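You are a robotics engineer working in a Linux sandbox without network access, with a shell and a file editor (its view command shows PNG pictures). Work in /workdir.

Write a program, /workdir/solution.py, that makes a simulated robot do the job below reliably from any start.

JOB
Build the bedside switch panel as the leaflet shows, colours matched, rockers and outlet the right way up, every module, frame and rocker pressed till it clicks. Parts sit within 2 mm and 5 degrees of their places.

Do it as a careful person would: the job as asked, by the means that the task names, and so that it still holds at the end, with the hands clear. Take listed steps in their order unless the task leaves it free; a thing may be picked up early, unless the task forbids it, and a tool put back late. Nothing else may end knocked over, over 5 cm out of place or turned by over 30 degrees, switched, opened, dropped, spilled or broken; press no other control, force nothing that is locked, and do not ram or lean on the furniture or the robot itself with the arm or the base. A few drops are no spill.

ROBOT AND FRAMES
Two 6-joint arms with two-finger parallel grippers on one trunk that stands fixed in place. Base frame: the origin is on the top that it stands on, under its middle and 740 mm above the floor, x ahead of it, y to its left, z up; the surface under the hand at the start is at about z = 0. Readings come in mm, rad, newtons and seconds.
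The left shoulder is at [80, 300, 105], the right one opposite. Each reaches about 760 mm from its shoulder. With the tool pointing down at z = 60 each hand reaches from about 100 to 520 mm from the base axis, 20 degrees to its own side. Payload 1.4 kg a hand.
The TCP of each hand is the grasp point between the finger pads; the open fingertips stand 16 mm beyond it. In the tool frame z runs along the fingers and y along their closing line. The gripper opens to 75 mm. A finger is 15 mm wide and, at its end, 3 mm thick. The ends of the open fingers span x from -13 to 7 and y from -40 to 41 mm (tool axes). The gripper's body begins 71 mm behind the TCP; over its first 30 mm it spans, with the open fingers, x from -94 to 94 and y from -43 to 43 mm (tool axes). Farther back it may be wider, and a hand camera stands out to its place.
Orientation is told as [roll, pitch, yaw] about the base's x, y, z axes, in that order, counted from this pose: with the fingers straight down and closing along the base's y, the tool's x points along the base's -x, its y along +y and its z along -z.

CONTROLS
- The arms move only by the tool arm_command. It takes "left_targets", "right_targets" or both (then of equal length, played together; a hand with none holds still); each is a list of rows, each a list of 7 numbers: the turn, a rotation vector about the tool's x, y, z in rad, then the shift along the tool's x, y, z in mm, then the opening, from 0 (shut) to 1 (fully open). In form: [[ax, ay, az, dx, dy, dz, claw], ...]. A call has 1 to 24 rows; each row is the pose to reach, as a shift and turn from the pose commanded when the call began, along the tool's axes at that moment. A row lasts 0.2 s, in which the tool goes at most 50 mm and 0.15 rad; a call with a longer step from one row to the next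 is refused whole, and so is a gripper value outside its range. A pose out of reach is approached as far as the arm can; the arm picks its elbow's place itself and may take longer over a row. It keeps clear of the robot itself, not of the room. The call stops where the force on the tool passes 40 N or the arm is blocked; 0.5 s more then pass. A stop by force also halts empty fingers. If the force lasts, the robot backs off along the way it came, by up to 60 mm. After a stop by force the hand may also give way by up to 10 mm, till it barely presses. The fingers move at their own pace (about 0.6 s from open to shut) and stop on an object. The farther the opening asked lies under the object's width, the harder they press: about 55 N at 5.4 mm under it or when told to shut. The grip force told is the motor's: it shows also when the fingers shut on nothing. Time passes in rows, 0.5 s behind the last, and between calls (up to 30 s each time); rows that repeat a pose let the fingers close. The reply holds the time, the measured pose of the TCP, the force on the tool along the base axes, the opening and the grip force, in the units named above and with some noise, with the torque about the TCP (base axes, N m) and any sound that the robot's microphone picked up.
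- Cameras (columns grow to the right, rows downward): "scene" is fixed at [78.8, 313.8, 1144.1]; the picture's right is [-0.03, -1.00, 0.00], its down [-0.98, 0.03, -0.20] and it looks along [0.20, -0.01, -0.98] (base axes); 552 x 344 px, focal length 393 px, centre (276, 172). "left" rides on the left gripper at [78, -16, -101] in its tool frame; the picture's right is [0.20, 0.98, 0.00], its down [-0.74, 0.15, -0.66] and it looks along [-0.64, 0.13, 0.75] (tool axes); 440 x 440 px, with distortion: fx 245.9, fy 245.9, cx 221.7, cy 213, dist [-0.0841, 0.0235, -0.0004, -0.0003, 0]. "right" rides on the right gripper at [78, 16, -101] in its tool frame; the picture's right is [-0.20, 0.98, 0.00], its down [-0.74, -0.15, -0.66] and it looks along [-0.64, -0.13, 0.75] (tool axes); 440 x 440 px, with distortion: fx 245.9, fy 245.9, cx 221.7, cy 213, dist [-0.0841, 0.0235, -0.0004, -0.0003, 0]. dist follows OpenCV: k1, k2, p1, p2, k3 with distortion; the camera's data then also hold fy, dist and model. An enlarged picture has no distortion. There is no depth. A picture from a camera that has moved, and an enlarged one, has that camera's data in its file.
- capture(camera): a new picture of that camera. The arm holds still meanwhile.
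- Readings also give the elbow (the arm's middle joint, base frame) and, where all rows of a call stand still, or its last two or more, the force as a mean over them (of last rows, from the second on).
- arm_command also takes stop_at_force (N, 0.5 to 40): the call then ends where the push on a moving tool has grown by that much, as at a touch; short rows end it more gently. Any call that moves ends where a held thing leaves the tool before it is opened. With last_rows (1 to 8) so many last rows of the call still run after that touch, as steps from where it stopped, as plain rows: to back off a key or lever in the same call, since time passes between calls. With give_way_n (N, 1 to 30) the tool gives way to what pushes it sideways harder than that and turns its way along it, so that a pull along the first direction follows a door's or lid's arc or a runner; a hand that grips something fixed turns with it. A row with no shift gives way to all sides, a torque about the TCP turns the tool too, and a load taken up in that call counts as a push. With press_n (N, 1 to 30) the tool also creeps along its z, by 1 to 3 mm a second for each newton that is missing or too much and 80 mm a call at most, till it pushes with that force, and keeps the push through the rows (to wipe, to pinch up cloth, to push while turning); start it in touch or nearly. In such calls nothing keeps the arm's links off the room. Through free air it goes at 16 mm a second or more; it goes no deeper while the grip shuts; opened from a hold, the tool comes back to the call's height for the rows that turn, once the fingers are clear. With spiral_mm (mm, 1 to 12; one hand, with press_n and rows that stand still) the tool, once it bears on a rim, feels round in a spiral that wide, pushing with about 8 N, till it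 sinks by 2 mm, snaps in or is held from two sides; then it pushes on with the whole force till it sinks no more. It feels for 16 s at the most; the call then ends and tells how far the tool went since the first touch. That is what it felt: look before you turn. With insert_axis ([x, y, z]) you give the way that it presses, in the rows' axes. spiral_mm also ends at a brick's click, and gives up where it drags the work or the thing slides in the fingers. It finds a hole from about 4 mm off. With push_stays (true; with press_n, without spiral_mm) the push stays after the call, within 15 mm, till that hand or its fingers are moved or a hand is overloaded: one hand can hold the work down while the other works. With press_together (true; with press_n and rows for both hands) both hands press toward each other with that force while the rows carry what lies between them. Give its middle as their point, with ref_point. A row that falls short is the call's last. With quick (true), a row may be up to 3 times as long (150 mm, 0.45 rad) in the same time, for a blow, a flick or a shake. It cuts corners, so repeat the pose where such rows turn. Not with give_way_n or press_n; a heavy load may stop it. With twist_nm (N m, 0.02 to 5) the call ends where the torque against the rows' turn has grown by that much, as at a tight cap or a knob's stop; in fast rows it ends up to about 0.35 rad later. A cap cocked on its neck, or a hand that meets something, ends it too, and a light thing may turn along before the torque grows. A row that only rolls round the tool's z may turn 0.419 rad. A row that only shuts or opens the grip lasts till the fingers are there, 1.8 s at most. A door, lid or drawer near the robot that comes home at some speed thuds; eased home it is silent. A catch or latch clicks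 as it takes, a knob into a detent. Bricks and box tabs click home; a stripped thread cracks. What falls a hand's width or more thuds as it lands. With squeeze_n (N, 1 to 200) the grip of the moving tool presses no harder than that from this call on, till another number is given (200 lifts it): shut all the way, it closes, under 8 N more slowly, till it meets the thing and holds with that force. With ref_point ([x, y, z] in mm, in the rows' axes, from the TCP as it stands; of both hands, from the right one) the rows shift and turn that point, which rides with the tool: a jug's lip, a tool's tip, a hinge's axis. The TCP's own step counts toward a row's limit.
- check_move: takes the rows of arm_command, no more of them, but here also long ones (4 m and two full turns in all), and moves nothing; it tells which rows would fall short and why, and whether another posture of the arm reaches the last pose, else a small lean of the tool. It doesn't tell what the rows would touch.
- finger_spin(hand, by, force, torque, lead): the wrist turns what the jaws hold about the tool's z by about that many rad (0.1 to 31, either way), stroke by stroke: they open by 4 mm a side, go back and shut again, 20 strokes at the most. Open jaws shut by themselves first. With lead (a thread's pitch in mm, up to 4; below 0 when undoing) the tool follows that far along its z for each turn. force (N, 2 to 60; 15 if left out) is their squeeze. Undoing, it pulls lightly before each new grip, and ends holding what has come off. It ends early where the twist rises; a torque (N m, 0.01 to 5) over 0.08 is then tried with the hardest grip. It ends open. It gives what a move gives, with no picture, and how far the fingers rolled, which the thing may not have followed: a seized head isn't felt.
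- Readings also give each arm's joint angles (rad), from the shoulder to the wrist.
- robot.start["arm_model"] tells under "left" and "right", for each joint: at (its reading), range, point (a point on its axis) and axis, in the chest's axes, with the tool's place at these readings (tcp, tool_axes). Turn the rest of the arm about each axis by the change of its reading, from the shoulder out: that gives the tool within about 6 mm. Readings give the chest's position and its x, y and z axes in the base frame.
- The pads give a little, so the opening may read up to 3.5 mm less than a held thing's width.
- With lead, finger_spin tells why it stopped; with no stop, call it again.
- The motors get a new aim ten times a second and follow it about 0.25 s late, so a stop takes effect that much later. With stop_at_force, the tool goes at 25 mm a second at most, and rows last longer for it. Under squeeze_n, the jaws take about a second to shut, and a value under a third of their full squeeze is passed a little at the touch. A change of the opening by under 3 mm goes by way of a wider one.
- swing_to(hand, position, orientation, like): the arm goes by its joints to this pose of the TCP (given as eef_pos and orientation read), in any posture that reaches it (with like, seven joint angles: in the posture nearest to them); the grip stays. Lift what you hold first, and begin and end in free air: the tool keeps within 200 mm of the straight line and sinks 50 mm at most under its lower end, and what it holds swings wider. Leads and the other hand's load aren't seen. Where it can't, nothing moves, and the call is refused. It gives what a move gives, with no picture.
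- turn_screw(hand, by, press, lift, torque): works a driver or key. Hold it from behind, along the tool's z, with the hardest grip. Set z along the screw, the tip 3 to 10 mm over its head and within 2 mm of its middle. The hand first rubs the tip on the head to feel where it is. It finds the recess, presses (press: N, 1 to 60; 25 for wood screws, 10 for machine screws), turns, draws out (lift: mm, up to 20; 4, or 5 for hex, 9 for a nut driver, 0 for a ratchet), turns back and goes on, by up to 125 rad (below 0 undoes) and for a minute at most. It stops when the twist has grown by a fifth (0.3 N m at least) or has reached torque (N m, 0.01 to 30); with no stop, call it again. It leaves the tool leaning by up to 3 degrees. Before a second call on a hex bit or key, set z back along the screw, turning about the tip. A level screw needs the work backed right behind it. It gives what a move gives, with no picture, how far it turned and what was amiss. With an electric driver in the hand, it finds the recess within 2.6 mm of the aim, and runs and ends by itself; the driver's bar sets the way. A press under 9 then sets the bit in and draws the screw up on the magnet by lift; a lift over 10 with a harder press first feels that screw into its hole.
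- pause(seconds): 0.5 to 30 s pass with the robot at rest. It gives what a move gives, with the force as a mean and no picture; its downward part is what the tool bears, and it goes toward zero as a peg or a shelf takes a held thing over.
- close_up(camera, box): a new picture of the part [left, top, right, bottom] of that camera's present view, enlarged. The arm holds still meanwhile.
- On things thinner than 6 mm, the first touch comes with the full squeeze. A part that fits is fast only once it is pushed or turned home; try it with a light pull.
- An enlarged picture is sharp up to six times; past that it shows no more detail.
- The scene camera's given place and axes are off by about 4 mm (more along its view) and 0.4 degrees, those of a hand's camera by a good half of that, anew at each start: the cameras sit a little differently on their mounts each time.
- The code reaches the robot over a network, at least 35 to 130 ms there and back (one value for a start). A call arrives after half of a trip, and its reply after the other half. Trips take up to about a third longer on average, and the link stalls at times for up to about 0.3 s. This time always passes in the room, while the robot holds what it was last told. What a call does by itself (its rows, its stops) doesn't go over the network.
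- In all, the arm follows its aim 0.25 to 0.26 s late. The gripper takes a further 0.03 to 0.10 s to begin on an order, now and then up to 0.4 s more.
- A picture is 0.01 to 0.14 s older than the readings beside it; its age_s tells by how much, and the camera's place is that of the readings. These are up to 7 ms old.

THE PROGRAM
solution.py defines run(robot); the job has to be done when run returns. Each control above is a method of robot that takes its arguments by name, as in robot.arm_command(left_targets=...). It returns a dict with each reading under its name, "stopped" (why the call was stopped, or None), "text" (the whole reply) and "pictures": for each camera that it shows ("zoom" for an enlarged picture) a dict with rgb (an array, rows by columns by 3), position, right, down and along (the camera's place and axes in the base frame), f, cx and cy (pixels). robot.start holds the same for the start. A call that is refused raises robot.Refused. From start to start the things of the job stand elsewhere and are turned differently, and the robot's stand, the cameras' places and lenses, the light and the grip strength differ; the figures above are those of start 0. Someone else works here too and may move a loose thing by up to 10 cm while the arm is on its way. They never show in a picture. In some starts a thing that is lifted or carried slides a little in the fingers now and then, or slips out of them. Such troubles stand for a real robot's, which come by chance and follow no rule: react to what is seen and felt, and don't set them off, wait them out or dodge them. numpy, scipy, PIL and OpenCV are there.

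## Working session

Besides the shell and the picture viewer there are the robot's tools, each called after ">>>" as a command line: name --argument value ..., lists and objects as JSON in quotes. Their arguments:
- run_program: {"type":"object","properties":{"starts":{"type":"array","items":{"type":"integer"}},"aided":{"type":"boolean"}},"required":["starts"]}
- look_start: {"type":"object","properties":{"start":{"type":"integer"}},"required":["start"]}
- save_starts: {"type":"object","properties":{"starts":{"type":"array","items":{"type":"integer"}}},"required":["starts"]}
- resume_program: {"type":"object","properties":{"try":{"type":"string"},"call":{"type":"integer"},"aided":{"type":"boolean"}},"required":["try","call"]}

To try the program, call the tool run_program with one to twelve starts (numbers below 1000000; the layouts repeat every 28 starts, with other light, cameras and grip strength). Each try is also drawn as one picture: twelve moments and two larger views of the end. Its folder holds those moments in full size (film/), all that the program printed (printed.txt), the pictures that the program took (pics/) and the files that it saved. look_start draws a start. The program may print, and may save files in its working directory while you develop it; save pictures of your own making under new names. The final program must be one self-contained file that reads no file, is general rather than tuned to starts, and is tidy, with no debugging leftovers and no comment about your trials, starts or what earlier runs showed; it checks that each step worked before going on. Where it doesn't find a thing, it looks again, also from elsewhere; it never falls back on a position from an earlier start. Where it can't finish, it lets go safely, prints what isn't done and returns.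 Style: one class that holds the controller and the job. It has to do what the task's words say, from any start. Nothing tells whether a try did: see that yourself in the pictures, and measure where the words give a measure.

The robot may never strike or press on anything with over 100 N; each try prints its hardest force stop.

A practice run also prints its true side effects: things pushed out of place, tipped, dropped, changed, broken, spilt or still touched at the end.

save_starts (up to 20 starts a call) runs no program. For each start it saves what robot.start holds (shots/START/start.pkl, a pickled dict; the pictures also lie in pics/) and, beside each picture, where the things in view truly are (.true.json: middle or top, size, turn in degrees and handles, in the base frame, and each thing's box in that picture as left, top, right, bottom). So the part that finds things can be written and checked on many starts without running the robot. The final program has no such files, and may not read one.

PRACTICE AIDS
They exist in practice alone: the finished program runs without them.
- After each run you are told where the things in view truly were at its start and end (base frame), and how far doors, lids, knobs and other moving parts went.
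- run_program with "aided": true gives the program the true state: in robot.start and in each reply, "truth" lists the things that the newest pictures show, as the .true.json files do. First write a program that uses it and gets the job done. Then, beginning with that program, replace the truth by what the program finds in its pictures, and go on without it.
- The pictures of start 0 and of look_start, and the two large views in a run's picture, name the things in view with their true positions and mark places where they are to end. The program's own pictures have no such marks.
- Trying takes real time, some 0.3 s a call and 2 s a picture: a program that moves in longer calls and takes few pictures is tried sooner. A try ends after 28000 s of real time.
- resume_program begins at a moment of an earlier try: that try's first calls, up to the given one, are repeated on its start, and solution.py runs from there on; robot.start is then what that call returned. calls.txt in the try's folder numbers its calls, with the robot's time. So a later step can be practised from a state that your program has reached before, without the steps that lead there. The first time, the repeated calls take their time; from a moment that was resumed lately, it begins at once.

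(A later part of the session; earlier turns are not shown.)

```bash
cd /workdir && ls && wc -l src/* && cat build.sh && cat src/p1*.py src/p2*.py
```

```text
build.sh
core.py
dev.py
dims.py
exp0.py
lib0.py
mk.sh
mont.py
old
pics
pr.sh
runs
shots
solution.py
src
start0
t1.py
t2.py
t3.py
t4.py
tools.py
v
vis0.py
x1.py
  195 src/p1.py
  179 src/p2.py
  207 src/p3.py
  199 src/p4.py
  195 src/p5.py
  273 src/p6.py
 1248 total
#!/bin/bash
# build.sh [dev tail ...] : solution.py = src parts + tails
cd /workdir
cat src/p1.py src/p2.py src/p3.py src/p4.py $(ls src/p5.py src/p6.py 2>/dev/null) > core.py
cat core.py "$@" > solution.py
"""Builds the bedside switch panel: six modules, four cover frames, five rockers.

Lengths are in mm, angles in rad, forces in N. A pose is a 4 x 4 matrix in the base frame. A part's
own frame has its origin in the middle of its underside, y toward the panel's upper edge and z up.
"""
from types import SimpleNamespace as Record

import cv2
import numpy as np
from numpy.linalg import inv, norm
from scipy.spatial import ConvexHull
from scipy.spatial.transform import Rotation

# ---------------------------------------------------------------------------------------- geometry

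QUARTER = np.pi / 2
UP = np.array([0.0, 0.0, 1.0])


def rx(a):
    c, s = np.cos(a), np.sin(a)
    return np.array([[1, 0, 0], [0, c, -s], [0, s, c]])


def ry(a):
    c, s = np.cos(a), np.sin(a)
    return np.array([[c, 0, s], [0, 1, 0], [-s, 0, c]])


def rz(a):
    c, s = np.cos(a), np.sin(a)
    return np.array([[c, -s, 0], [s, c, 0], [0, 0, 1]])


def unit(a):
    return a / np.maximum(norm(a, axis=-1, keepdims=True), 1e-9)


def pose(turn=None, place=(0, 0, 0)):
    T = np.eye(4)
    T[:3, 3] = place
    if turn is not None:
        T[:3, :3] = turn
    return T


def flat(x, y, yaw=0.0, z=0.0):
    """The pose of something that stands upright."""
    return pose(rz(yaw), (x, y, z))


def yaw_of(T):
    return np.arctan2(T[1, 0] - T[0, 1], T[0, 0] + T[1, 1])


def lifted(T, height):
    return pose(place=height * UP) @ T


def apply(T, points):
    return np.asarray(points, float) @ T[:3, :3].T + T[:3, 3]


def nudge(T, step):
    """T shifted by step[:3] and turned about its origin by step[3:], both in the outer frame."""
    return pose(Rotation.from_rotvec(step[3:]).as_matrix() @ T[:3, :3], T[:3, 3] + step[:3])


def gap(A, B):
    """The step that nudges A onto B."""
    return np.r_[B[:3, 3] - A[:3, 3], Rotation.from_matrix(B[:3, :3] @ A[:3, :3].T).as_rotvec()]


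def spread(T, shift, turn, pivot=None):
    """Covariance of a step of T: deviations along and about T's own axes, turning about pivot."""
    K = np.kron(np.eye(2), T[:3, :3])
    if pivot is not None:
        K[:3, 3:] = np.cross(T[:3, :3].T, T[:3, 3] - pivot).T
    return K @ np.diag(np.r_[np.ones(3) * shift, np.ones(3) * turn] ** 2) @ K.T


# -------------------------------------------------------------------------------------- kinematics

HANDS = ("left", "right")
SIDE = {"left": 1, "right": -1}
ROOT = {hand: np.array([60.0, 300.0 * SIDE[hand], 105.0]) for hand in HANDS}
DOWN = np.diag([-1.0, 1.0, -1.0])
UPPER_ARM, FOREARM, WRIST = 264.0, np.array([245.0, 0.0, 60.0]), 74.0
TOOL = np.array([44.0, 0.0, 166.3])
LOWEST = np.array([-2.58, -1.535, 0.035 - QUARTER, -1.535 - QUARTER, -1.535, -2.059])
HIGHEST = np.array([2.58, 2.059, 3.054 - QUARTER, 1.535 - QUARTER, 1.535, 2.059])
STIFFNESS = np.array([80.0, 80.0, 80.0, 10.0, 10.0, 10.0]) * 1000  # N mm / rad
STRAIGHT = np.arctan2(FOREARM[2], FOREARM[0]) - QUARTER  # the elbow's angle when stretched
OPEN = 75.0
TIP = np.array([[-3.7, 0.0, 15.5], [6.8, 0.0, 15.5]])  # the corners of a fingertip


def chain(hand, q):
    """Forward kinematics: a point on each joint's axis, the axes, and the tool's pose."""
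    yaw = rz(q[0])
    upper, fore, wrist = (yaw @ ry(a) for a in np.cumsum(q[1:4]))
    tool = wrist @ rx(q[4]) @ rz(q[5]) @ DOWN
    links = [ROOT[hand], 20 * yaw[:, 0], UPPER_ARM * upper[:, 2], fore @ FOREARM,
             -WRIST * wrist[:, 2], np.zeros(3)]
    points = np.cumsum(links, axis=0)
    axes = np.array([UP, yaw[:, 1], yaw[:, 1], yaw[:, 1], wrist[:, 0], -tool[:, 2]])
    return Record(points=points, axes=axes, tool=pose(tool, points[5] + tool @ TOOL))


def solve(hand, T):
    """Inverse kinematics with the elbow up; None where the pose is too far away."""
    w = T[:3, 3] - T[:3, :3] @ TOOL - ROOT[hand]
    yaw = np.arctan2(w[1], w[0])
    M = rz(-yaw) @ T[:3, :3] @ DOWN
    pitch = np.arctan2(M[0, 2], M[2, 2])
    r, z = np.hypot(w[0], w[1]) - 20 + WRIST * np.sin(pitch), w[2] + WRIST * np.cos(pitch)
    c = (UPPER_ARM ** 2 + r * r + z * z - FOREARM @ FOREARM) / (2 * UPPER_ARM * np.hypot(r, z))
    if abs(c) > 1:
        return None
    shoulder = QUARTER - np.arctan2(z, r) - np.arccos(c)
    fore = STRAIGHT + QUARTER - np.arctan2(z - UPPER_ARM * np.cos(shoulder),
                                           r - UPPER_ARM * np.sin(shoulder))
    return np.array([yaw, shoulder, fore - shoulder, pitch - fore,
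                     np.arcsin(np.clip(-M[1, 2], -1, 1)), np.arctan2(M[1, 0], M[1, 1])])


def slack(q):
    """How far the nearest joint is from its end, or the elbow from being too straight."""
    return -1.0 if q is None else min((q - LOWEST).min(), (HIGHEST - q).min(), q[2] - STRAIGHT - 0.2)


def yielding(hand, q, point):
    """How far the joints' aim must lie beyond q for the tool to bear down on a point with one newton."""
    arm = chain(hand, q)
    return -np.cross(arm.axes, point - arm.points)[:, 2] / STIFFNESS


def gravity_load(hand, q):
    """The arm's own weight on its shoulder and elbow, in N m, less that of a middling posture."""
    arm = chain(hand, q)
    p = arm.points
    centres = np.array([(p[1] + p[2]) / 2, (p[2] + p[3]) / 2, (p[3] + p[4]) / 2, p[4],
                        p[4] + 70 * arm.tool[:3, 2]])
    weights = np.array([1.2, 1.0, 0.45, 0.4, 0.8]) * 9.81e-3
    out = rz(q[0])[:, 0]
    return np.array([weights @ (centres - p[1]) @ out - 7.0, weights[1:] @ (centres[1:] - p[2]) @ out - 5.0])


def finger_edges(width):
    """Cross-sections of both fingers in the tool frame, from the tip to the root."""
    rows = [(13.4, -3.7, 0.0, 6.8, 1.7), (2.0, -14.5, 0.0, 6.9, 3.9),
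            (-13.9, -29.1, 0.8, 6.8, 6.8), (-42.0, -53.7, 2.4, 7.2, 18.3)]
    return np.array([[[(x, side * (width / 2 + y), z) for x, y in
                       ((far, inner), (near, inner), (near, outer), (far, outer))]
                      for z, far, inner, near, outer in rows] for side in (-1, 1)])


def hand_hulls(width):
    """The corners of three convex bodies in the tool frame: each finger, and the gripper."""
    fingers = [np.r_[rings.reshape(-1, 3), rings[-1] + [0, 9 * side, 0]] for side, rings in zip((-1, 1), finger_edges(width))]
    return fingers + [np.array([(x, y, z) for x in (-85, 10) for y in (-70, 70) for z in (-62, -110)])]


def hand_balls(hand, width):
    """Balls (x, y, z, radius) in the tool frame that outline the gripper and its camera."""
    rings = finger_edges(width)
    fingers = np.concatenate([rings, (rings[:, 1:] + rings[:, :-1]) / 2], axis=1)[:, :, 2:].reshape(-1, 3)
    balls = [(*p, 2) for p in fingers]
    for side in (-1, 1):
        balls += [(x, side * (width / 2 + 16), -54, 11) for x in (-83, -55, -27, 0)]
        balls += [(x, side * 35, -72, 11) for x in (-83, -40, 0)]
    return np.array(balls + [(-44, 0, -105, 34), (88, -16 * SIDE[hand], -106, 20),
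                             (45, -8 * SIDE[hand], -115, 8)], float)


def arm_balls(hand, q, tool_balls):
    """Balls that outline the wrist with what it carries, and balls that outline the long links."""
    arm = chain(hand, q)
    p = arm.points
    wrist = np.r_[np.c_[apply(arm.tool, tool_balls[:, :3]), tool_balls[:, 3]],
                  [(*p[4], 34), (*(p[4] + 60 * arm.axes[4]), 34), (*p[3], 32)]]
    links = np.r_[np.linspace(p[0] - 90 * UP, p[0], 4), np.linspace(p[1], p[2], 8)]
    return wrist, np.c_[links, np.full(len(links), 42)]


def ball_distance(a, b):
    return (norm(a[:, None, :3] - b[:, :3], axis=2) - a[:, 3:] - b[:, 3]).min()


def block_distance(balls, T, size):
    """The least distance between balls and a block of this size that stands at pose T."""
    inside = np.abs(apply(inv(T), balls[:, :3]) - size[2] / 2 * UP) - np.asarray(size) / 2
    return (norm(np.maximum(inside, 0), axis=1) + np.minimum(inside.max(axis=1), 0) - balls[:, 3]).min()


# ------------------------------------------------------------------------------ shapes of the kit

COLOURS = {"wood": (128, 87, 50), "steel": (135, 130, 115), "base": (85, 28, 18),
           "cream": (195, 180, 135), "white": (200, 185, 155), "black": (28, 22, 16),
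           "red": (175, 45, 32), "green": (62, 120, 55), "blue": (60, 90, 130),
           "yellow": (190, 135, 28), "grey": (92, 88, 76), "finger": (42, 36, 30)}
MATERIALS = list(COLOURS)
LOG_COLOURS = np.log(np.array(list(COLOURS.values())) + 8.0)

BOX_SIZE = (380.0, 120.0, 52.0)
PLATE = 52.0
GANGS = (-129.0, -43.0, 43.0, 129.0)
SLOTS = {"red": GANGS[0] - 11.4, "green": GANGS[0] + 11.4, "blue": GANGS[1] - 11.4,
         "yellow": GANGS[1] + 11.4, "grey": GANGS[2], "outlet": GANGS[3]}


def rect(x, y, width, length, turn=0.0):
    corners = np.array([[-1, -1], [1, -1], [1, 1], [-1, 1]]) * [width / 2, length / 2]
    return corners @ rz(turn)[:2, :2].T + [x, y]


def prism(outline, bottom, top, colour, rounding=0.0):
    """A convex solid: its bounding planes and its edges. With top == bottom it is a print."""
    low = np.c_[outline, np.full(len(outline), bottom)]
    high = np.c_[outline, np.full(len(outline), max(top, bottom + 0.05))]
    after = np.roll(np.arange(len(low)), -1)
    normals = unit(np.cross(high[after] - high, UP))
    planes = np.r_[np.c_[normals, -(normals * high).sum(axis=1)],
                   [(0, 0, 1, -high[0, 2]), (0, 0, -1, bottom)]]
    edges = list(zip(high, high[after], normals + UP))
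    if top > bottom:
        edges += zip(low, low[after], normals - UP)
        edges += zip(low[after], high[after], normals + normals[after])
    return Record(planes=planes, colour=MATERIALS.index(colour),
                  edges=[(a, b, -0.29 * rounding * out) for a, b, out in edges])


def convex(points, colour, edges=()):
    return Record(planes=np.unique(ConvexHull(points).equations.round(5), axis=0),
                  colour=MATERIALS.index(colour), edges=[(a, b, np.zeros(3)) for a, b in edges])


def shape(solids):
    """Solids packed for ray casting, with points along their edges one millimetre apart."""
    rows = [np.r_[a + t * unit(b - a), unit(b - a), inset] for solid in solids
            for a, b, inset in solid.edges for t in np.arange(1.2, norm(b - a) - 1.0)]
    rows = np.array(rows).reshape(-1, 9)
    return Record(planes=np.concatenate([s.planes for s in solids]),
                  counts=[len(s.planes) for s in solids], colours=np.array([s.colour for s in solids]),
                  points=rows[:, :3], tangents=rows[:, 3:6], insets=rows[:, 6:])


def joined(placed):
    """One shape from several (shape, pose) pairs."""
    def gather(pick):
        return np.concatenate([pick(m, T) for m, T in placed])
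    return Record(planes=gather(lambda m, T: m.planes @ inv(T)), counts=gather(lambda m, T: m.counts),
                  colours=gather(lambda m, T: m.colours), points=gather(lambda m, T: apply(T, m.points)),
                  tangents=gather(lambda m, T: m.tangents @ T[:3, :3].T),
                  insets=gather(lambda m, T: m.insets @ T[:3, :3].T))


def cast(scene, origin, targets):
    """Depth, material and surface normal where rays toward the targets meet a shape."""
    planes, first = scene.planes, np.r_[0, np.cumsum(scene.counts)[:-1]]
    slope = unit(targets - origin) @ planes[:, :3].T
    slope[np.abs(slope) < 1e-9] = 1e-9
    t = -(planes[:, :3] @ origin + planes[:, 3]) / slope
    inward = np.where(slope < 0, t, -1e9)
    enter = np.maximum.reduceat(inward, first, axis=1)
    leave = np.minimum.reduceat(np.where(slope > 0, t, 1e9), first, axis=1)
    enter = np.where((enter < leave) & (enter > 0), enter, 1e6)
    depth = enter.min(axis=1)
    face = np.abs(inward - depth[:, None]).argmin(axis=1)
    return depth, np.where(depth < 1e6, scene.colours[enter.argmin(axis=1)], 0), planes[face, :3]


def skin(model, size, step, least=0.0):
    """A shape and a margin of table, seen from above: for each material its points and its weight."""
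    x, y = (np.arange(step / 2, side / 2 + 8, step) for side in size[:2])
    grid = np.stack(np.meshgrid(np.r_[-x, x], np.r_[-y, y], 0), axis=-1).reshape(-1, 3)
    depth, materials, _ = cast(model, 1e5 * UP, grid)
    grid[:, 2] = np.where(materials > 0, 1e5 - depth, size[2] - 4)
    shares = np.bincount(materials) / len(grid)
    weights = np.minimum(shares, 0.1) * (shares > least)
    return [(material, grid[materials == material], weight / weights.sum())
            for material, weight in enumerate(weights) if weight]


def box_shape():
    length, width, base, hole = 346.4, 88.2, 20.0, 40.5
    holes = [(x, 42.3 if x in GANGS else 19.7) for x in SLOTS.values()]
    cuts = [-length / 2] + [x + side * w / 2 for x, w in holes for side in (-1, 1)] + [length / 2]
    solids = [prism(rect(0, side * (width + hole) / 4, length, (width - hole) / 2), base, PLATE, "steel", 0.3)
              for side in (-1, 1)]
    solids += [prism(rect((a + b) / 2, 0, b - a, hole), base, PLATE, "steel", 0.3)
               for a, b in zip(cuts[::2], cuts[1::2])]
    solids += [prism(rect(x, 0, w, hole), base, PLATE - 27, "steel") for x, w in holes]
    solids += [prism(rect(x, -31.5, 15.75, 8.75), PLATE, PLATE, colour)
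               for colour, x in SLOTS.items() if colour in COLOURS]
    return shape(solids + [prism(rect(0, 0, 378.5, 119), 0, base, "base", 1.5),
                           prism(rect(0, -52, 101, 11.8), base, base, "cream")])


def module_shape(colour, width):
    return shape([prism(rect(0, 0, width - 4, 39.4), 0, 24, "black"),
                  prism(rect(0, 0, width, 45), 24, 32, colour, 0.6),
                  prism(rect(0, 0, 10.2, 24.3), 32, 36, "white", 0.6)])


def outlet_shape():
    slots = ((6.35, 11, 0), (-6.35, 11, 0), (0, -2, 0), (7, -13, 0.525), (-7, -13, -0.525))
    return shape([prism(rect(0, 0, 41, 39.4), 0, 24, "black"), prism(rect(0, 0, 45, 45), 24, 37, "cream", 0.6)]
                 + [prism(rect(x, y, 2, 7, turn), 37, 37, "black") for x, y, turn in slots])


def frame_shape():
    outer, inner = rect(0, 0, 84, 84), rect(0, 0, 46, 46)
    return shape([prism(np.array([outer[k - 1], outer[k], inner[k], inner[k - 1]]), 0, 12, "cream", 1.0)
                  for k in range(4)])


def rocker_shape(colour, width):
    return shape([prism(rect(0, 0, width, 44), 0, 10, "cream", 0.6),
                  prism(rect(0, 10.75, width - 2.5, 20.5), 10, 10, colour)])


def finger_shape(width):
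    solids = [convex([(x, y, z) for x in (-90, 25) for y in (-70, 70) for z in (-42, -95)], "finger")]
    for rings in finger_edges(width):
        for k, (a, b) in enumerate(zip(rings, rings[1:])):
            edges = [(a[0], b[0]), (a[2], b[2])] + [(a[0], a[1]), (a[1], a[2])] * (k == 0)
            solids.append(convex(np.r_[a, b], "finger", edges))
    return shape(solids)


# For each kind of part, heights above its underside or its seat. tip: of the fingertips when they
# grip it; rim: of the part where it would catch on its way in; rest: where it rests before it
# clicks. span: the fingers' distance when they press it.
KINDS = {"module": dict(tip=26.0, rim=24.0, rest=8.0, span=31.0),
         "frame": dict(tip=6.0, rim=8.0, rest=2.0, span=63.0),
         "rocker": dict(tip=4.5, rim=4.0, rest=1.0, span=22.0)}
TILTS = (0.0, 0.2, -0.2, 0.4, -0.4, 0.55, 0.68)


def finger_pose(turn, tilt, height, offset=0.0):
    """The tool over a part's middle, or beside it along the closing line, with its tips at this height."""
    R = rz(turn * QUARTER) @ ry(-tilt) @ DOWN
    x, y, _ = R @ [-0.5, offset, -12.0]
    return pose(R, (x, y, height - (TIP @ R.T)[:, 2].min()))


def make_part(name, kind, model, size, face, seat, turns, entry):
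    """face: the height of the face that is pressed; seat: its pose in the box; turns: the quarter turns
    that leave it the same; entry: the height above its seat at which it is clear of its neighbours."""
    part = Record(name=name, kind=kind, shape=model, size=size, face=face, seat=seat, turns=turns, entry=entry,
                  skin=skin(model, size, 1.0 if name == "outlet" else 2.0), pose=None, sighting=None, last_seen=None,
                  placed=False, seated=False, **KINDS[kind])
    part.grasps = [Record(T=finger_pose(turn, tilt, part.tip, offset), turn=turn, tilt=tilt, failures=0,
                          width=19.0 if kind == "frame" else size[1 - turn % 2])
                   for turn in range(4) for tilt in TILTS for offset in ((-32.5, 32.5) if kind == "frame" else (0,))]
    return part


def kit():
    """The parts in the leaflet's order."""
    switches = [(colour, 45.0 if x in GANGS else 22.0, x, colour in ("green", "yellow"))
                for colour, x in SLOTS.items() if colour != "outlet"]
    parts = [make_part(f"{colour} module", "module", module_shape(colour, width), (width, 45, 36), 32,
                       flat(x, 0, 0, PLATE - 24), (0, 2), 31 if second else 24) for colour, width, x, second in switches]
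    parts += [make_part("outlet", "module", outlet_shape(), (45, 45, 37), 37,
                        flat(SLOTS["outlet"], 0, 0, PLATE - 24), (0,), 24)]
    parts += [make_part(f"frame {k + 1}", "frame", frame_shape(), (84, 84, 12), 12,
                        flat(x, 0, 0, PLATE), (0, 1, 2, 3), 13) for k, x in enumerate(GANGS)]
    parts += [make_part(f"{colour} rocker", "rocker", rocker_shape(colour, width), (width, 44, 10), 10,
                        flat(x, 0, 0, PLATE + 8), (0,), 10 if second else 4) for colour, width, x, second in switches]
    return parts
```

```bash
cd /workdir && cat src/p3*.py
```

```text
# ------------------------------------------------------------------------------------------ vision

def camera_pose(picture):
    axes = np.array([picture["right"], picture["down"], picture["along"]], float).T
    return pose(Rotation.from_matrix(axes).as_matrix(), picture["position"])


def make_view(picture, T):
    """A picture with its lens data, taken from pose T."""
    rgb = np.asarray(picture["rgb"], np.float32)
    return Record(T=T, f=picture["f"], centre=np.array([picture["cx"], picture["cy"]]) - 0.5,
                  k=np.array(picture.get("dist", (0, 0)))[:2], rgb=rgb,
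                  image=cv2.GaussianBlur(rgb, (0, 0), 0.7), size=np.array(rgb.shape[1::-1]))


def project(view, points):
    X = (points - view.T[:3, 3]) @ view.T[:3, :3]
    x = X[..., :2] / np.maximum(X[..., 2:], 1)
    r2 = np.minimum((x * x).sum(axis=-1, keepdims=True), 3)
    return x * (1 + view.k[0] * r2 + view.k[1] * r2 * r2) * view.f + view.centre


def within(view, pixels, border):
    return ((pixels > border) & (pixels < view.size - 1 - border)).all(axis=-1)


def sample(image, pixels):
    maps = pixels.astype(np.float32).reshape(len(pixels), -1, 2)
    values = cv2.remap(image, maps[..., 0], maps[..., 1], cv2.INTER_LINEAR, borderMode=cv2.BORDER_REPLICATE)
    return values.reshape(pixels.shape[:-1] + image.shape[2:])


def thinned(index, limit):
    return index[np.linspace(0, len(index) - 1, limit).astype(int)] if len(index) > limit else index


def visible_edges(view, model, T, others, limit):
    """The model's edge points that should show, the way across each, the colour step there, their length."""
    scene, eye = joined([(model, T)] + others), view.T[:3, 3]
    points = apply(T, model.points)
    inside = np.flatnonzero(within(view, project(view, points), 4))
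    index = thinned(inside, 4 * limit)
    spacing = len(inside) / max(len(index), 1)
    index = index[cast(scene, eye, points[index])[0] > norm(points[index] - eye, axis=1) - 0.3]
    points, tangents = points[index], model.tangents[index] @ T[:3, :3].T
    rays = unit(points - eye)
    across = unit(np.cross(tangents, rays))
    depth_a, colour_a, normal_a = cast(scene, eye, points + 0.4 * across)
    depth_b, colour_b, normal_b = cast(scene, eye, points - 0.4 * across)
    real = (colour_a != colour_b) | ((normal_a * normal_b).sum(axis=1) < 0.9) | (np.abs(depth_a - depth_b) > 5)
    real &= np.abs((tangents * rays).sum(axis=1)) < 0.95
    keep = thinned(np.flatnonzero(real), limit)
    return index[keep], across[keep], LOG_COLOURS[colour_a[keep]] - LOG_COLOURS[colour_b[keep]], real.sum() * spacing


def edge_candidates(view, pixels, normals, contrast, reach):
    """Offsets and weights of the likeliest edges along each normal, given the colour step expected."""
    steps = np.arange(-reach - 1, reach + 1.01, 0.5)
    sideways = np.array([-1.5, 0, 1.5])[:, None] * np.c_[-normals[:, 1], normals[:, 0]][:, None, None]
    colour = sample(view.image, (pixels[:, None] + steps[:, None] * normals[:, None])[:, :, None] + sideways)
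    colour = colour.mean(axis=2)
    change = (colour[:, 4:] - colour[:, :-4]) / (cv2.blur(colour, (13, 1)) + 14)[:, 2:-2]
    light, light_step = change.mean(axis=2), contrast.mean(axis=1, keepdims=True)
    hue_step = contrast - light_step
    trust = np.clip(norm(hue_step, axis=1, keepdims=True) / 0.35, 0, 1)
    hue = ((change - light[..., None]) * unit(hue_step)[:, None]).sum(axis=2)
    contrary = (light * light_step < 0) & (np.abs(light_step) > 0.9)
    strength = np.maximum(np.abs(light) * np.where(contrary, 0.15, 1 - 0.6 * trust) + 2 * trust * hue, 0)
    sharp = np.maximum(strength - 0.5 * cv2.blur(strength, (17, 1)), 0)[:, 1:-1]
    before, here, after = strength[:, :-2], strength[:, 1:-1], strength[:, 2:]
    weights = ((here > before) & (here >= after)) * sharp ** 2 / (sharp ** 2 + 0.05 ** 2)
    weights *= 0.6 + 0.4 * sharp / (sharp + 0.25)
    offsets = steps[3:-3] + 0.25 * np.clip((before - after) / np.minimum(before - 2 * here + after, -1e-9), -2, 2)
    best = np.argsort(-weights, axis=1)[:, :8]
    return np.take_along_axis(offsets, best, axis=1), np.take_along_axis(weights, best, axis=1)


def fit(view, model, guess, covariance, others=(), rounds=3, limit=500):
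    """Lays a shape's edges on those in the picture, starting from an uncertain guess of its pose.

    Gives the pose, its covariance, and a score: about the share of the edges that were found.
    """
    T, prior, doubt, random = guess, inv(covariance), covariance, np.random.default_rng(0)
    for stage in range(rounds):
        index, across, contrast, length = visible_edges(view, model, T, list(others), limit)
        if len(index) < 15:
            return Record(T=guess, covariance=covariance, score=0.0, length=0.0)
        points = apply(T, model.points[index] + model.insets[index])
        pixels = project(view, points)
        along = unit(project(view, points + 0.2 * model.tangents[index] @ T[:3, :3].T) - pixels)
        normals = np.c_[-along[:, 1], along[:, 0]]
        normals *= np.sign(((project(view, points + 0.2 * across) - pixels) * normals).sum(axis=1))[:, None]
        slope = np.stack([((project(view, points + 0.1 * e) - pixels) * normals).sum(axis=1) / 0.1
                          for e in np.eye(3)], axis=1)
        J = np.c_[slope, np.cross(points - T[:3, 3], slope)]
        scatter = np.sqrt(((J @ doubt) * J).sum(axis=1))
        reach = int(np.clip(2.5 * np.percentile(scatter, 80) + 3, 5, 60))
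        offsets, weights = edge_candidates(view, pixels, normals, contrast, reach)
        steps, widths = np.zeros((1, 6)), (1.2, 1.0, 0.8, 0.8, 0.8)
        if stage < rounds - 1:
            width = max(1.2, 0.3 * np.median(scatter))
            steps = np.r_[steps, random.multivariate_normal(np.zeros(6), doubt, 300 if stage else 1500)]
            grid = np.arange(-reach, reach + 0.01, 0.5)
            field = (weights[:, None] * np.exp(-0.5 * ((grid[:, None] - offsets[:, None]) / width) ** 2)).max(axis=2)
            cells = np.rint((J @ steps.T + reach) * 2).astype(int).clip(0, len(grid) - 1)
            steps = steps[np.argsort(-np.take_along_axis(field, cells, axis=1).sum(axis=0))[:4 if stage else 12]]
            widths = np.r_[np.geomspace(1.5 * width, 0.8, 8), 0.8, 0.8]
        pull, share, results = gap(T, guess), min(1.0, 40 / len(index)), []
        for step in steps:
            for width in widths:
                match = weights * np.exp(-0.5 * ((offsets - (J @ step)[:, None]) / width) ** 2)
                vote = match / (match.sum(axis=1, keepdims=True) + 0.12) * share / width ** 2
                information = (J.T * vote.sum(axis=1)) @ J
                step = np.linalg.solve(information + prior, J.T @ (vote * offsets).sum(axis=1) + prior @ pull)
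            found = match.max(axis=1)
            results.append((found.mean() - 0.004 * (step - pull) @ prior @ (step - pull), step, information, found))
        _, step, information, found = max(results, key=lambda result: result[0])
        T, doubt = nudge(T, step), inv(prior + information * (0.3 if stage else 0.02))
    return Record(T=T, covariance=inv(prior + information), score=found.mean(), length=length, found=found,
                  pixels=pixels + normals * (J @ step)[:, None])


def hidden_by(view, hulls):
    """A mask of the pixels that these convex things may cover."""
    mask = np.zeros(view.size[::-1], np.float32)
    for points in hulls:
        outline = cv2.convexHull(np.rint(project(view, points)).astype(np.int32))
        cv2.fillConvexPoly(mask, outline, 1.0)
        cv2.polylines(mask, [outline], True, 1.0, int(view.f / 16))
    return mask


def in_sight(view, points):
    """Which points show in the picture, clear of the hand."""
    ahead = (points - view.T[:3, 3]) @ view.T[:3, 2] > 1
    pixels = project(view, points)
    return ahead & within(view, pixels, 1) & (sample(view.hidden, pixels) < 0.5)


def features(rgb):
    """Redness, blueness and brightness, all as logarithms."""
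    logs = np.log(np.asarray(rgb, np.float32) + 8)
    return np.stack([logs[..., 0] - logs[..., 1], logs[..., 2] - logs[..., 1], logs.mean(axis=-1)], axis=-1)


def tones(view):
    """For each pixel, how well each material explains its colour next to that of the wood around."""
    seen, wood = features(cv2.GaussianBlur(view.rgb, (0, 0), 0.5)), features(COLOURS["wood"])
    hue = wood[:2]
    for width in (0.15, 0.1, 0.08, 0.07):
        wooden = np.exp(-0.5 * (((seen[..., :2] - hue) / width) ** 2).sum(axis=2)) * (1 - view.hidden) + 1e-9
        hue = np.tensordot(wooden, seen[..., :2]) / wooden.sum()
    small = cv2.resize(np.dstack([seen * wooden[..., None], wooden]), None, fx=0.25, fy=0.25,
                       interpolation=cv2.INTER_AREA)
    near = cv2.GaussianBlur(small, (0, 0), 3 * view.f / view.T[2, 3]) + 0.03 * small.mean(axis=(0, 1))
    seen = np.moveaxis(seen - cv2.resize(near[..., :3] / near[..., 3:], tuple(view.size)) + wood, 2, 0).copy()
    misfits = []
    for name, colour in COLOURS.items():
        shades = [features(np.add(colour, paler * np.subtract(COLOURS["white"], colour)))
                  for paler in ((0, 0.15, 0.3) if name in SLOTS or name == "base" else (0,))]
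        widths = (0.11, 0.11, {"wood": 0.5, "steel": 1.0}.get(name, 0.3))
        misfits.append(np.min([sum(((seen[k] - shade[k]) / widths[k]) ** 2 for k in range(3)) for shade in shades], 0))
    likely = (1 + (np.array(misfits) - np.min(misfits, axis=0)) / 4) ** -2
    likely[0] = np.maximum(likely[0], 0.6 * likely[MATERIALS.index("black")])
    return likely


def likeness(view, part, T):
    """The correlation between the pattern on a part's face and the picture, were the part at pose T."""
    points = np.concatenate([points for _, points, _ in part.skin])
    expected = np.concatenate([[list(COLOURS.values())[material]] * len(points) for material, points, _ in part.skin])
    face = (np.abs(points[:, :2]) < np.array(part.size[:2]) / 2 - 2).all(axis=1) & in_sight(view, apply(T, points))
    if face.sum() < 40:
        return 0.0
    a, b = (features(rgb) * [2, 2, 1] for rgb in (expected[face], sample(view.image, project(view, apply(T, points[face])))))
    a, b = a - a.mean(axis=0), b - b.mean(axis=0)
    return (a * b).sum() / (norm(a) * norm(b) + 1e-6)


def candidates(view, patches, cell, yaws, count):
    """The upright poses on the table at which a thing's colours fit the picture best, with their scores."""
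    height = np.concatenate([points[:, 2] for material, points, _ in patches if material]).mean()
    xs, ys = np.arange(30, 650, cell), view.T[1, 3] + np.arange(-520, 520, cell)
    grid = np.stack(np.meshgrid(xs, ys, height), axis=-1)[:, :, 0]
    half = int(max(norm(points[:, :2], axis=1).max() for _, points, _ in patches) / cell) + 2
    clear = in_sight(view, grid).astype(np.float32)
    left, top, width, length = cv2.boundingRect(cv2.dilate(clear, np.ones((half, half))).astype(np.uint8))
    if not width:
        return []
    grid, clear = grid[top:top + length, left:left + width], clear[top:top + length, left:left + width]
    maps = [sample(view.tones[material], project(view, grid)) * clear for material, _, _ in patches]
    scores = np.ones((len(yaws),) + clear.shape, np.float32)
    for score, yaw in zip(scores, yaws):
        for likely, (_, points, weight) in zip(maps, patches):
            x, y, _ = np.rint(points @ rz(yaw).T / cell).astype(int).T + half
            kernel = np.zeros((2 * half + 1,) * 2, np.float32)
            np.add.at(kernel, (y, x), 1 / len(points))
            fitting, shown = (cv2.filter2D(m, -1, kernel, borderType=cv2.BORDER_CONSTANT) for m in (likely, clear))
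            score *= ((fitting + 0.01) / (shown + 0.15)) ** weight
    best, found = scores.max(axis=0), []
    for _ in range(count):
        at = np.unravel_index(best.argmax(), best.shape)
        found.append((best[at], flat(*grid[at][:2], yaws[scores[:, at[0], at[1]].argmax()])))
        best[norm(grid - grid[at], axis=2) < 30] = 0
    return found
```

```bash
cd /workdir && cat src/p4*.py
```

```text
# -------------------------------------------------------------------------------------- controller

VANTAGE = np.array([0.0, -0.21, 0.01, -0.25, -0.86, 1.83])  # the camera high up, looking down
PARKED = np.array([0.0, -0.45, 0.45, -0.3, 0.0, 0.0])
MAST = np.array([(0, 0, z, 50) for z in range(0, 600, 40)], float)
HOVER = 24.0  # the height over its grasp from which a part is looked at
REGRASP = 4.0  # the effort of putting a part down and taking it up again
CRUISE = 88.0  # the height of the hand's lowest point on its way
DITHER = np.array([1, 1, -1, 1, 1, 1]) * (np.linspace(0.016, 0.001, 20) * (-1) ** np.arange(20))[:, None]
BOX = slice(16, 19)  # the box's x, y and yaw in the estimated state
ERRORS = {"left": slice(0, 8), "right": slice(8, 16)}  # six joint offsets and two compliances


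class PanelBuilder:
    """Drives both arms, keeps track of the kit, and builds the panel."""

    def __init__(self, robot):
        self.robot, self.reply = robot, robot.start
        self.parts, self.bare_box, self.box_found = kit(), box_shape(), False
        self.state = np.r_[np.tile(np.radians([0, 0, 0, 0, 0, 0, 0.14, 0.4]), 2), 0, 0, 0]
        self.doubt = np.diag(np.r_[np.tile(np.radians([1.3, 1.2, 1.2, 2.5, 2.5, 2.5, 0.1, 0.2]), 2), 1, 1, 1] ** 2)
        self.limits = Record(left=420.0, right=-420.0, far=480.0)
        self.active, self.begun, self.clicked = "left", False, False
        self.arms = {}
        for hand in HANDS:
            picture = robot.start["pictures"][hand]
            self.arms[hand] = Record(
                command=None, opening=OPEN, bias=np.zeros(6), load=None, grasp=None, held=None,
                shift=None, calibrated=False, parked=False,
                lens=make_view(picture, inv(chain(hand, self.posture(hand)).tool) @ camera_pose(picture)))

    # Where the arms are. Postures are joint angles as the motors read them; poses are true ones.

    def posture(self, hand):
        roll, pitch, yaw = self.reply[f"{hand}_orientation"]
        return solve(hand, pose(rz(yaw) @ ry(pitch) @ rx(roll) @ DOWN, self.reply[f"{hand}_eef_pos"]))

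    def width(self, hand):
        return self.reply[f"{hand}_gripper_width"]

    def joint_error(self, hand, q):
        errors = self.state[ERRORS[hand]]
        return errors[:6] + np.r_[0, errors[6:] * gravity_load(hand, q), 0, 0, 0]

    def tool(self, hand, q=None):
        q = self.posture(hand) if q is None else q
        return chain(hand, q + self.joint_error(hand, q + self.state[ERRORS[hand]][:6])).tool

    def aim(self, hand, T):
        """The posture that puts the tool at T; None if there is none."""
        q = solve(hand, T)
        q = None if q is None else q - self.joint_error(hand, q)
        return q if slack(q) > 0.01 else None

    def reach(self, hand, T, lean=False):
        """As aim, but it must succeed; if need be and allowed, the tool leans outward a little."""
        axis = np.cross(unit((T[:3, 3] - ROOT[hand]) * [1, 1, 0]), UP)
        for angle in (0, 0.03, 0.06, 0.1) if lean else (0,):
            q = self.aim(hand, nudge(T, np.r_[0, 0, 0, angle * axis]))
            if q is not None:
                return q
        raise RuntimeError(f"the {hand} hand does not reach there")

    # Moving.

    def resync(self, hand):
        """Makes the commanded pose known, by a short swing upward from where the hand is."""
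        arm = self.arms[hand]
        q = np.clip(self.posture(hand) + arm.bias - [0, 0.05, 0, 0, 0, 0], LOWEST + 0.03, HIGHEST - 0.03)
        T = chain(hand, q).tool
        self.reply = self.robot.swing_to(
            hand=hand, position=T[:3, 3].tolist(), like=list(self.reply[f"{hand}_joint angles"]),
            orientation=Rotation.from_matrix(T[:3, :3] @ DOWN).as_euler("xyz").tolist())
        arm.command = q

    def move(self, hand, path, opening=None):
        """Plays a list of postures, each for at least one row."""
        arm = self.arms[hand]
        if arm.command is None:
            self.resync(hand)
        arm.opening, arm.parked = arm.opening if opening is None else opening, False
        rows = [arm.command]
        for q in path:
            q = np.clip(q + arm.bias, LOWEST + 0.005, HIGHEST - 0.005)
            tools = [chain(hand, between).tool for between in np.linspace(rows[-1], q, 5)]
            steps = 4 * np.array([gap(A, B) for A, B in zip(tools, tools[1:])])
            count = max(norm(steps[:, :3], axis=1).max() / 36, norm(steps[:, 3:], axis=1).max() / 0.135)
            rows += list(np.linspace(rows[-1], q, int(count) + 2)[1:])
        for first in range(1, len(rows), 24):
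            start, batch = inv(chain(hand, arm.command).tool), rows[first:first + 24]
            steps = [gap(np.eye(4), start @ chain(hand, q).tool) for q in batch]
            targets = [np.r_[step[3:], step[:3], arm.opening / OPEN].tolist() for step in steps]
            self.reply = self.robot.arm_command(**{f"{hand}_targets": targets})
            self.clicked |= any(sound in str(self.reply.get("heard")) for sound in ("snap", "click"))
            trouble = self.reply["stopped"] or next((key for key in self.reply if "out of reach" in key), None)
            arm.command = None if trouble else batch[-1]
            if trouble:
                raise RuntimeError(f"the {hand} arm stopped: {trouble}")

    def grip(self, hand, opening):
        self.move(hand, [self.arms[hand].command - self.arms[hand].bias] * 4, opening)

    def settle(self, hand, T, tolerance=0.5, rounds=2):
        """Brings the tool exactly to T: a fading tremor frees the joints of their friction."""
        arm, q = self.arms[hand], self.reach(hand, T)
        for _ in range(rounds):
            self.move(hand, [q, *(q + DITHER), q, q])
            miss = gap(T, self.tool(hand))
            if norm(miss[:3] * [1, 1, 0.4]) < tolerance:
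                break
            arm.bias += 0.7 * (q - self.posture(hand))

    def stroke(self, hand, T, heights, forces, point):
        """Takes the tool through heights above T while it bears down on a point with these forces."""
        per_newton = yielding(hand, self.reach(hand, T), point)
        path = [self.reach(hand, lifted(T, height)) + force * per_newton
                for height, force in zip(*np.broadcast_arrays(heights, forces))]
        self.move(hand, path + path[-1:] * 2)

    # Keeping clear.

    def outline(self, hand, opening=None):
        """Balls in the tool frame around the hand and what it holds."""
        arm = self.arms[hand]
        balls = hand_balls(hand, self.width(hand) if opening is None else opening)
        if arm.load:
            corners = np.array([(x, y, z) for x in (-0.5, 0.5) for y in (-0.5, 0.5) for z in (0, 1)])
            balls = np.r_[balls, np.c_[apply(arm.held, corners * arm.load.size), np.zeros(8)]]
        return balls

    def obstacles(self, hand, parked=False):
        """Balls around the camera mast and the other arm, as it stands or once it is parked."""
        other = HANDS[hand == "left"]
        return np.concatenate([MAST, *arm_balls(other, PARKED if parked else self.posture(other),
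                                                hand_balls(other, OPEN))])

    def room(self, hand, q, balls, obstacles, blocks=()):
        """The hand's distance from known things, from the edge of the kit's area, and from the table."""
        wrist, links = arm_balls(hand, q + self.state[ERRORS[hand]][:6], balls)
        x, y, z, radius = np.r_[wrist, links[-1:]].T
        high = z - radius > 200
        left = np.where(high, max(self.limits.left, 400), self.limits.left)
        right = np.where(high, min(self.limits.right, -400), self.limits.right)
        edge = np.min([left - y, y - right, self.limits.far + 0.4 * z - x], axis=0) - radius
        things = min(ball_distance(wrist, links), ball_distance(np.r_[wrist, links], obstacles) - 10,
                     *(block_distance(wrist, T, size) for T, size in blocks))
        return Record(things=things, edge=edge.min(), height=(z - radius).min(), least=min(things, edge.min()))

    def way_out(self, hand, q, room):
        """Postures that lead from q straight up to cruising height, and then away from what is near."""
        def shifted(step):
            near = solve(hand, pose(place=step) @ chain(hand, path[-1]).tool)
            return near if slack(near) > 0.03 else path[-1] - [0, 0.04, 0, 0, 0, 0]

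        path = [q]
        while room(path[-1]).height < CRUISE and len(path) < 15:
            path.append(shifted(UP * min(18, CRUISE + 1 - room(path[-1]).height)))
        while room(path[-1]).least < 12 and len(path) < 25:
            best = max(map(shifted, 20 * np.r_[np.eye(3), -np.eye(3)[:2]]), key=lambda near: room(near).least)
            if room(best).least < room(path[-1]).least + 2:
                break
            path.append(best)
        return path

    def route(self, hand, start, goal, balls):
        """A path from one posture to another: up, across by the clearest way, and down."""
        def room(q):
            return self.room(hand, q, balls, obstacles)

        obstacles, random = self.obstacles(hand), np.random.default_rng(0)
        out, back = self.way_out(hand, start, room), self.way_out(hand, goal, room)
        a, b = out[-1], back[-1]
        wanted, best = min(10, room(a).least, room(b).least) - 2, (-np.inf, None)
        for attempt in range(80):
            via = (a + b) / 2 + min(attempt / 15, 1) * random.normal(0, [0.25, 0.25, 0.2, 0.2, 0.3, 0.7])
            via = np.clip(via - [0, 0.02 * min(attempt, 8), 0, 0, 0, 0], LOWEST + 0.05, HIGHEST - 0.05)
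            rooms = map(room, np.r_[np.linspace(a, via, 9), np.linspace(via, b, 9)])
            margin = min(min(r.least - wanted, r.height - CRUISE + 4) for r in rooms)
            best = max(best, (margin, via), key=lambda pair: pair[0])
            if margin >= 0:
                break
        if best[0] < -8:
            raise RuntimeError(f"there is no clear way for the {hand} arm")
        return out[1:] + [a, best[1], b] + back[::-1] + [goal]

    def travel(self, hand, goal, opening=None):
        """Moves to a posture in free air; an empty hand may change its opening once it is up."""
        arm = self.arms[hand]
        balls = self.outline(hand, None if opening is None else max(opening, self.width(hand)))
        self.move(hand, self.route(hand, self.posture(hand), goal, balls), opening)

    def make_room(self, hand):
        """Hands the work to this arm, and parks the other if it has worked or is over the kit."""
        other = HANDS[hand == "left"]
        over = self.box_found and self.limits.right - 120 < self.tool(other)[1, 3] < self.limits.left + 120
        if not self.arms[other].parked and (over or other == self.active):
            self.travel(other, PARKED)
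            self.arms[other].parked = True
        self.active = hand
```

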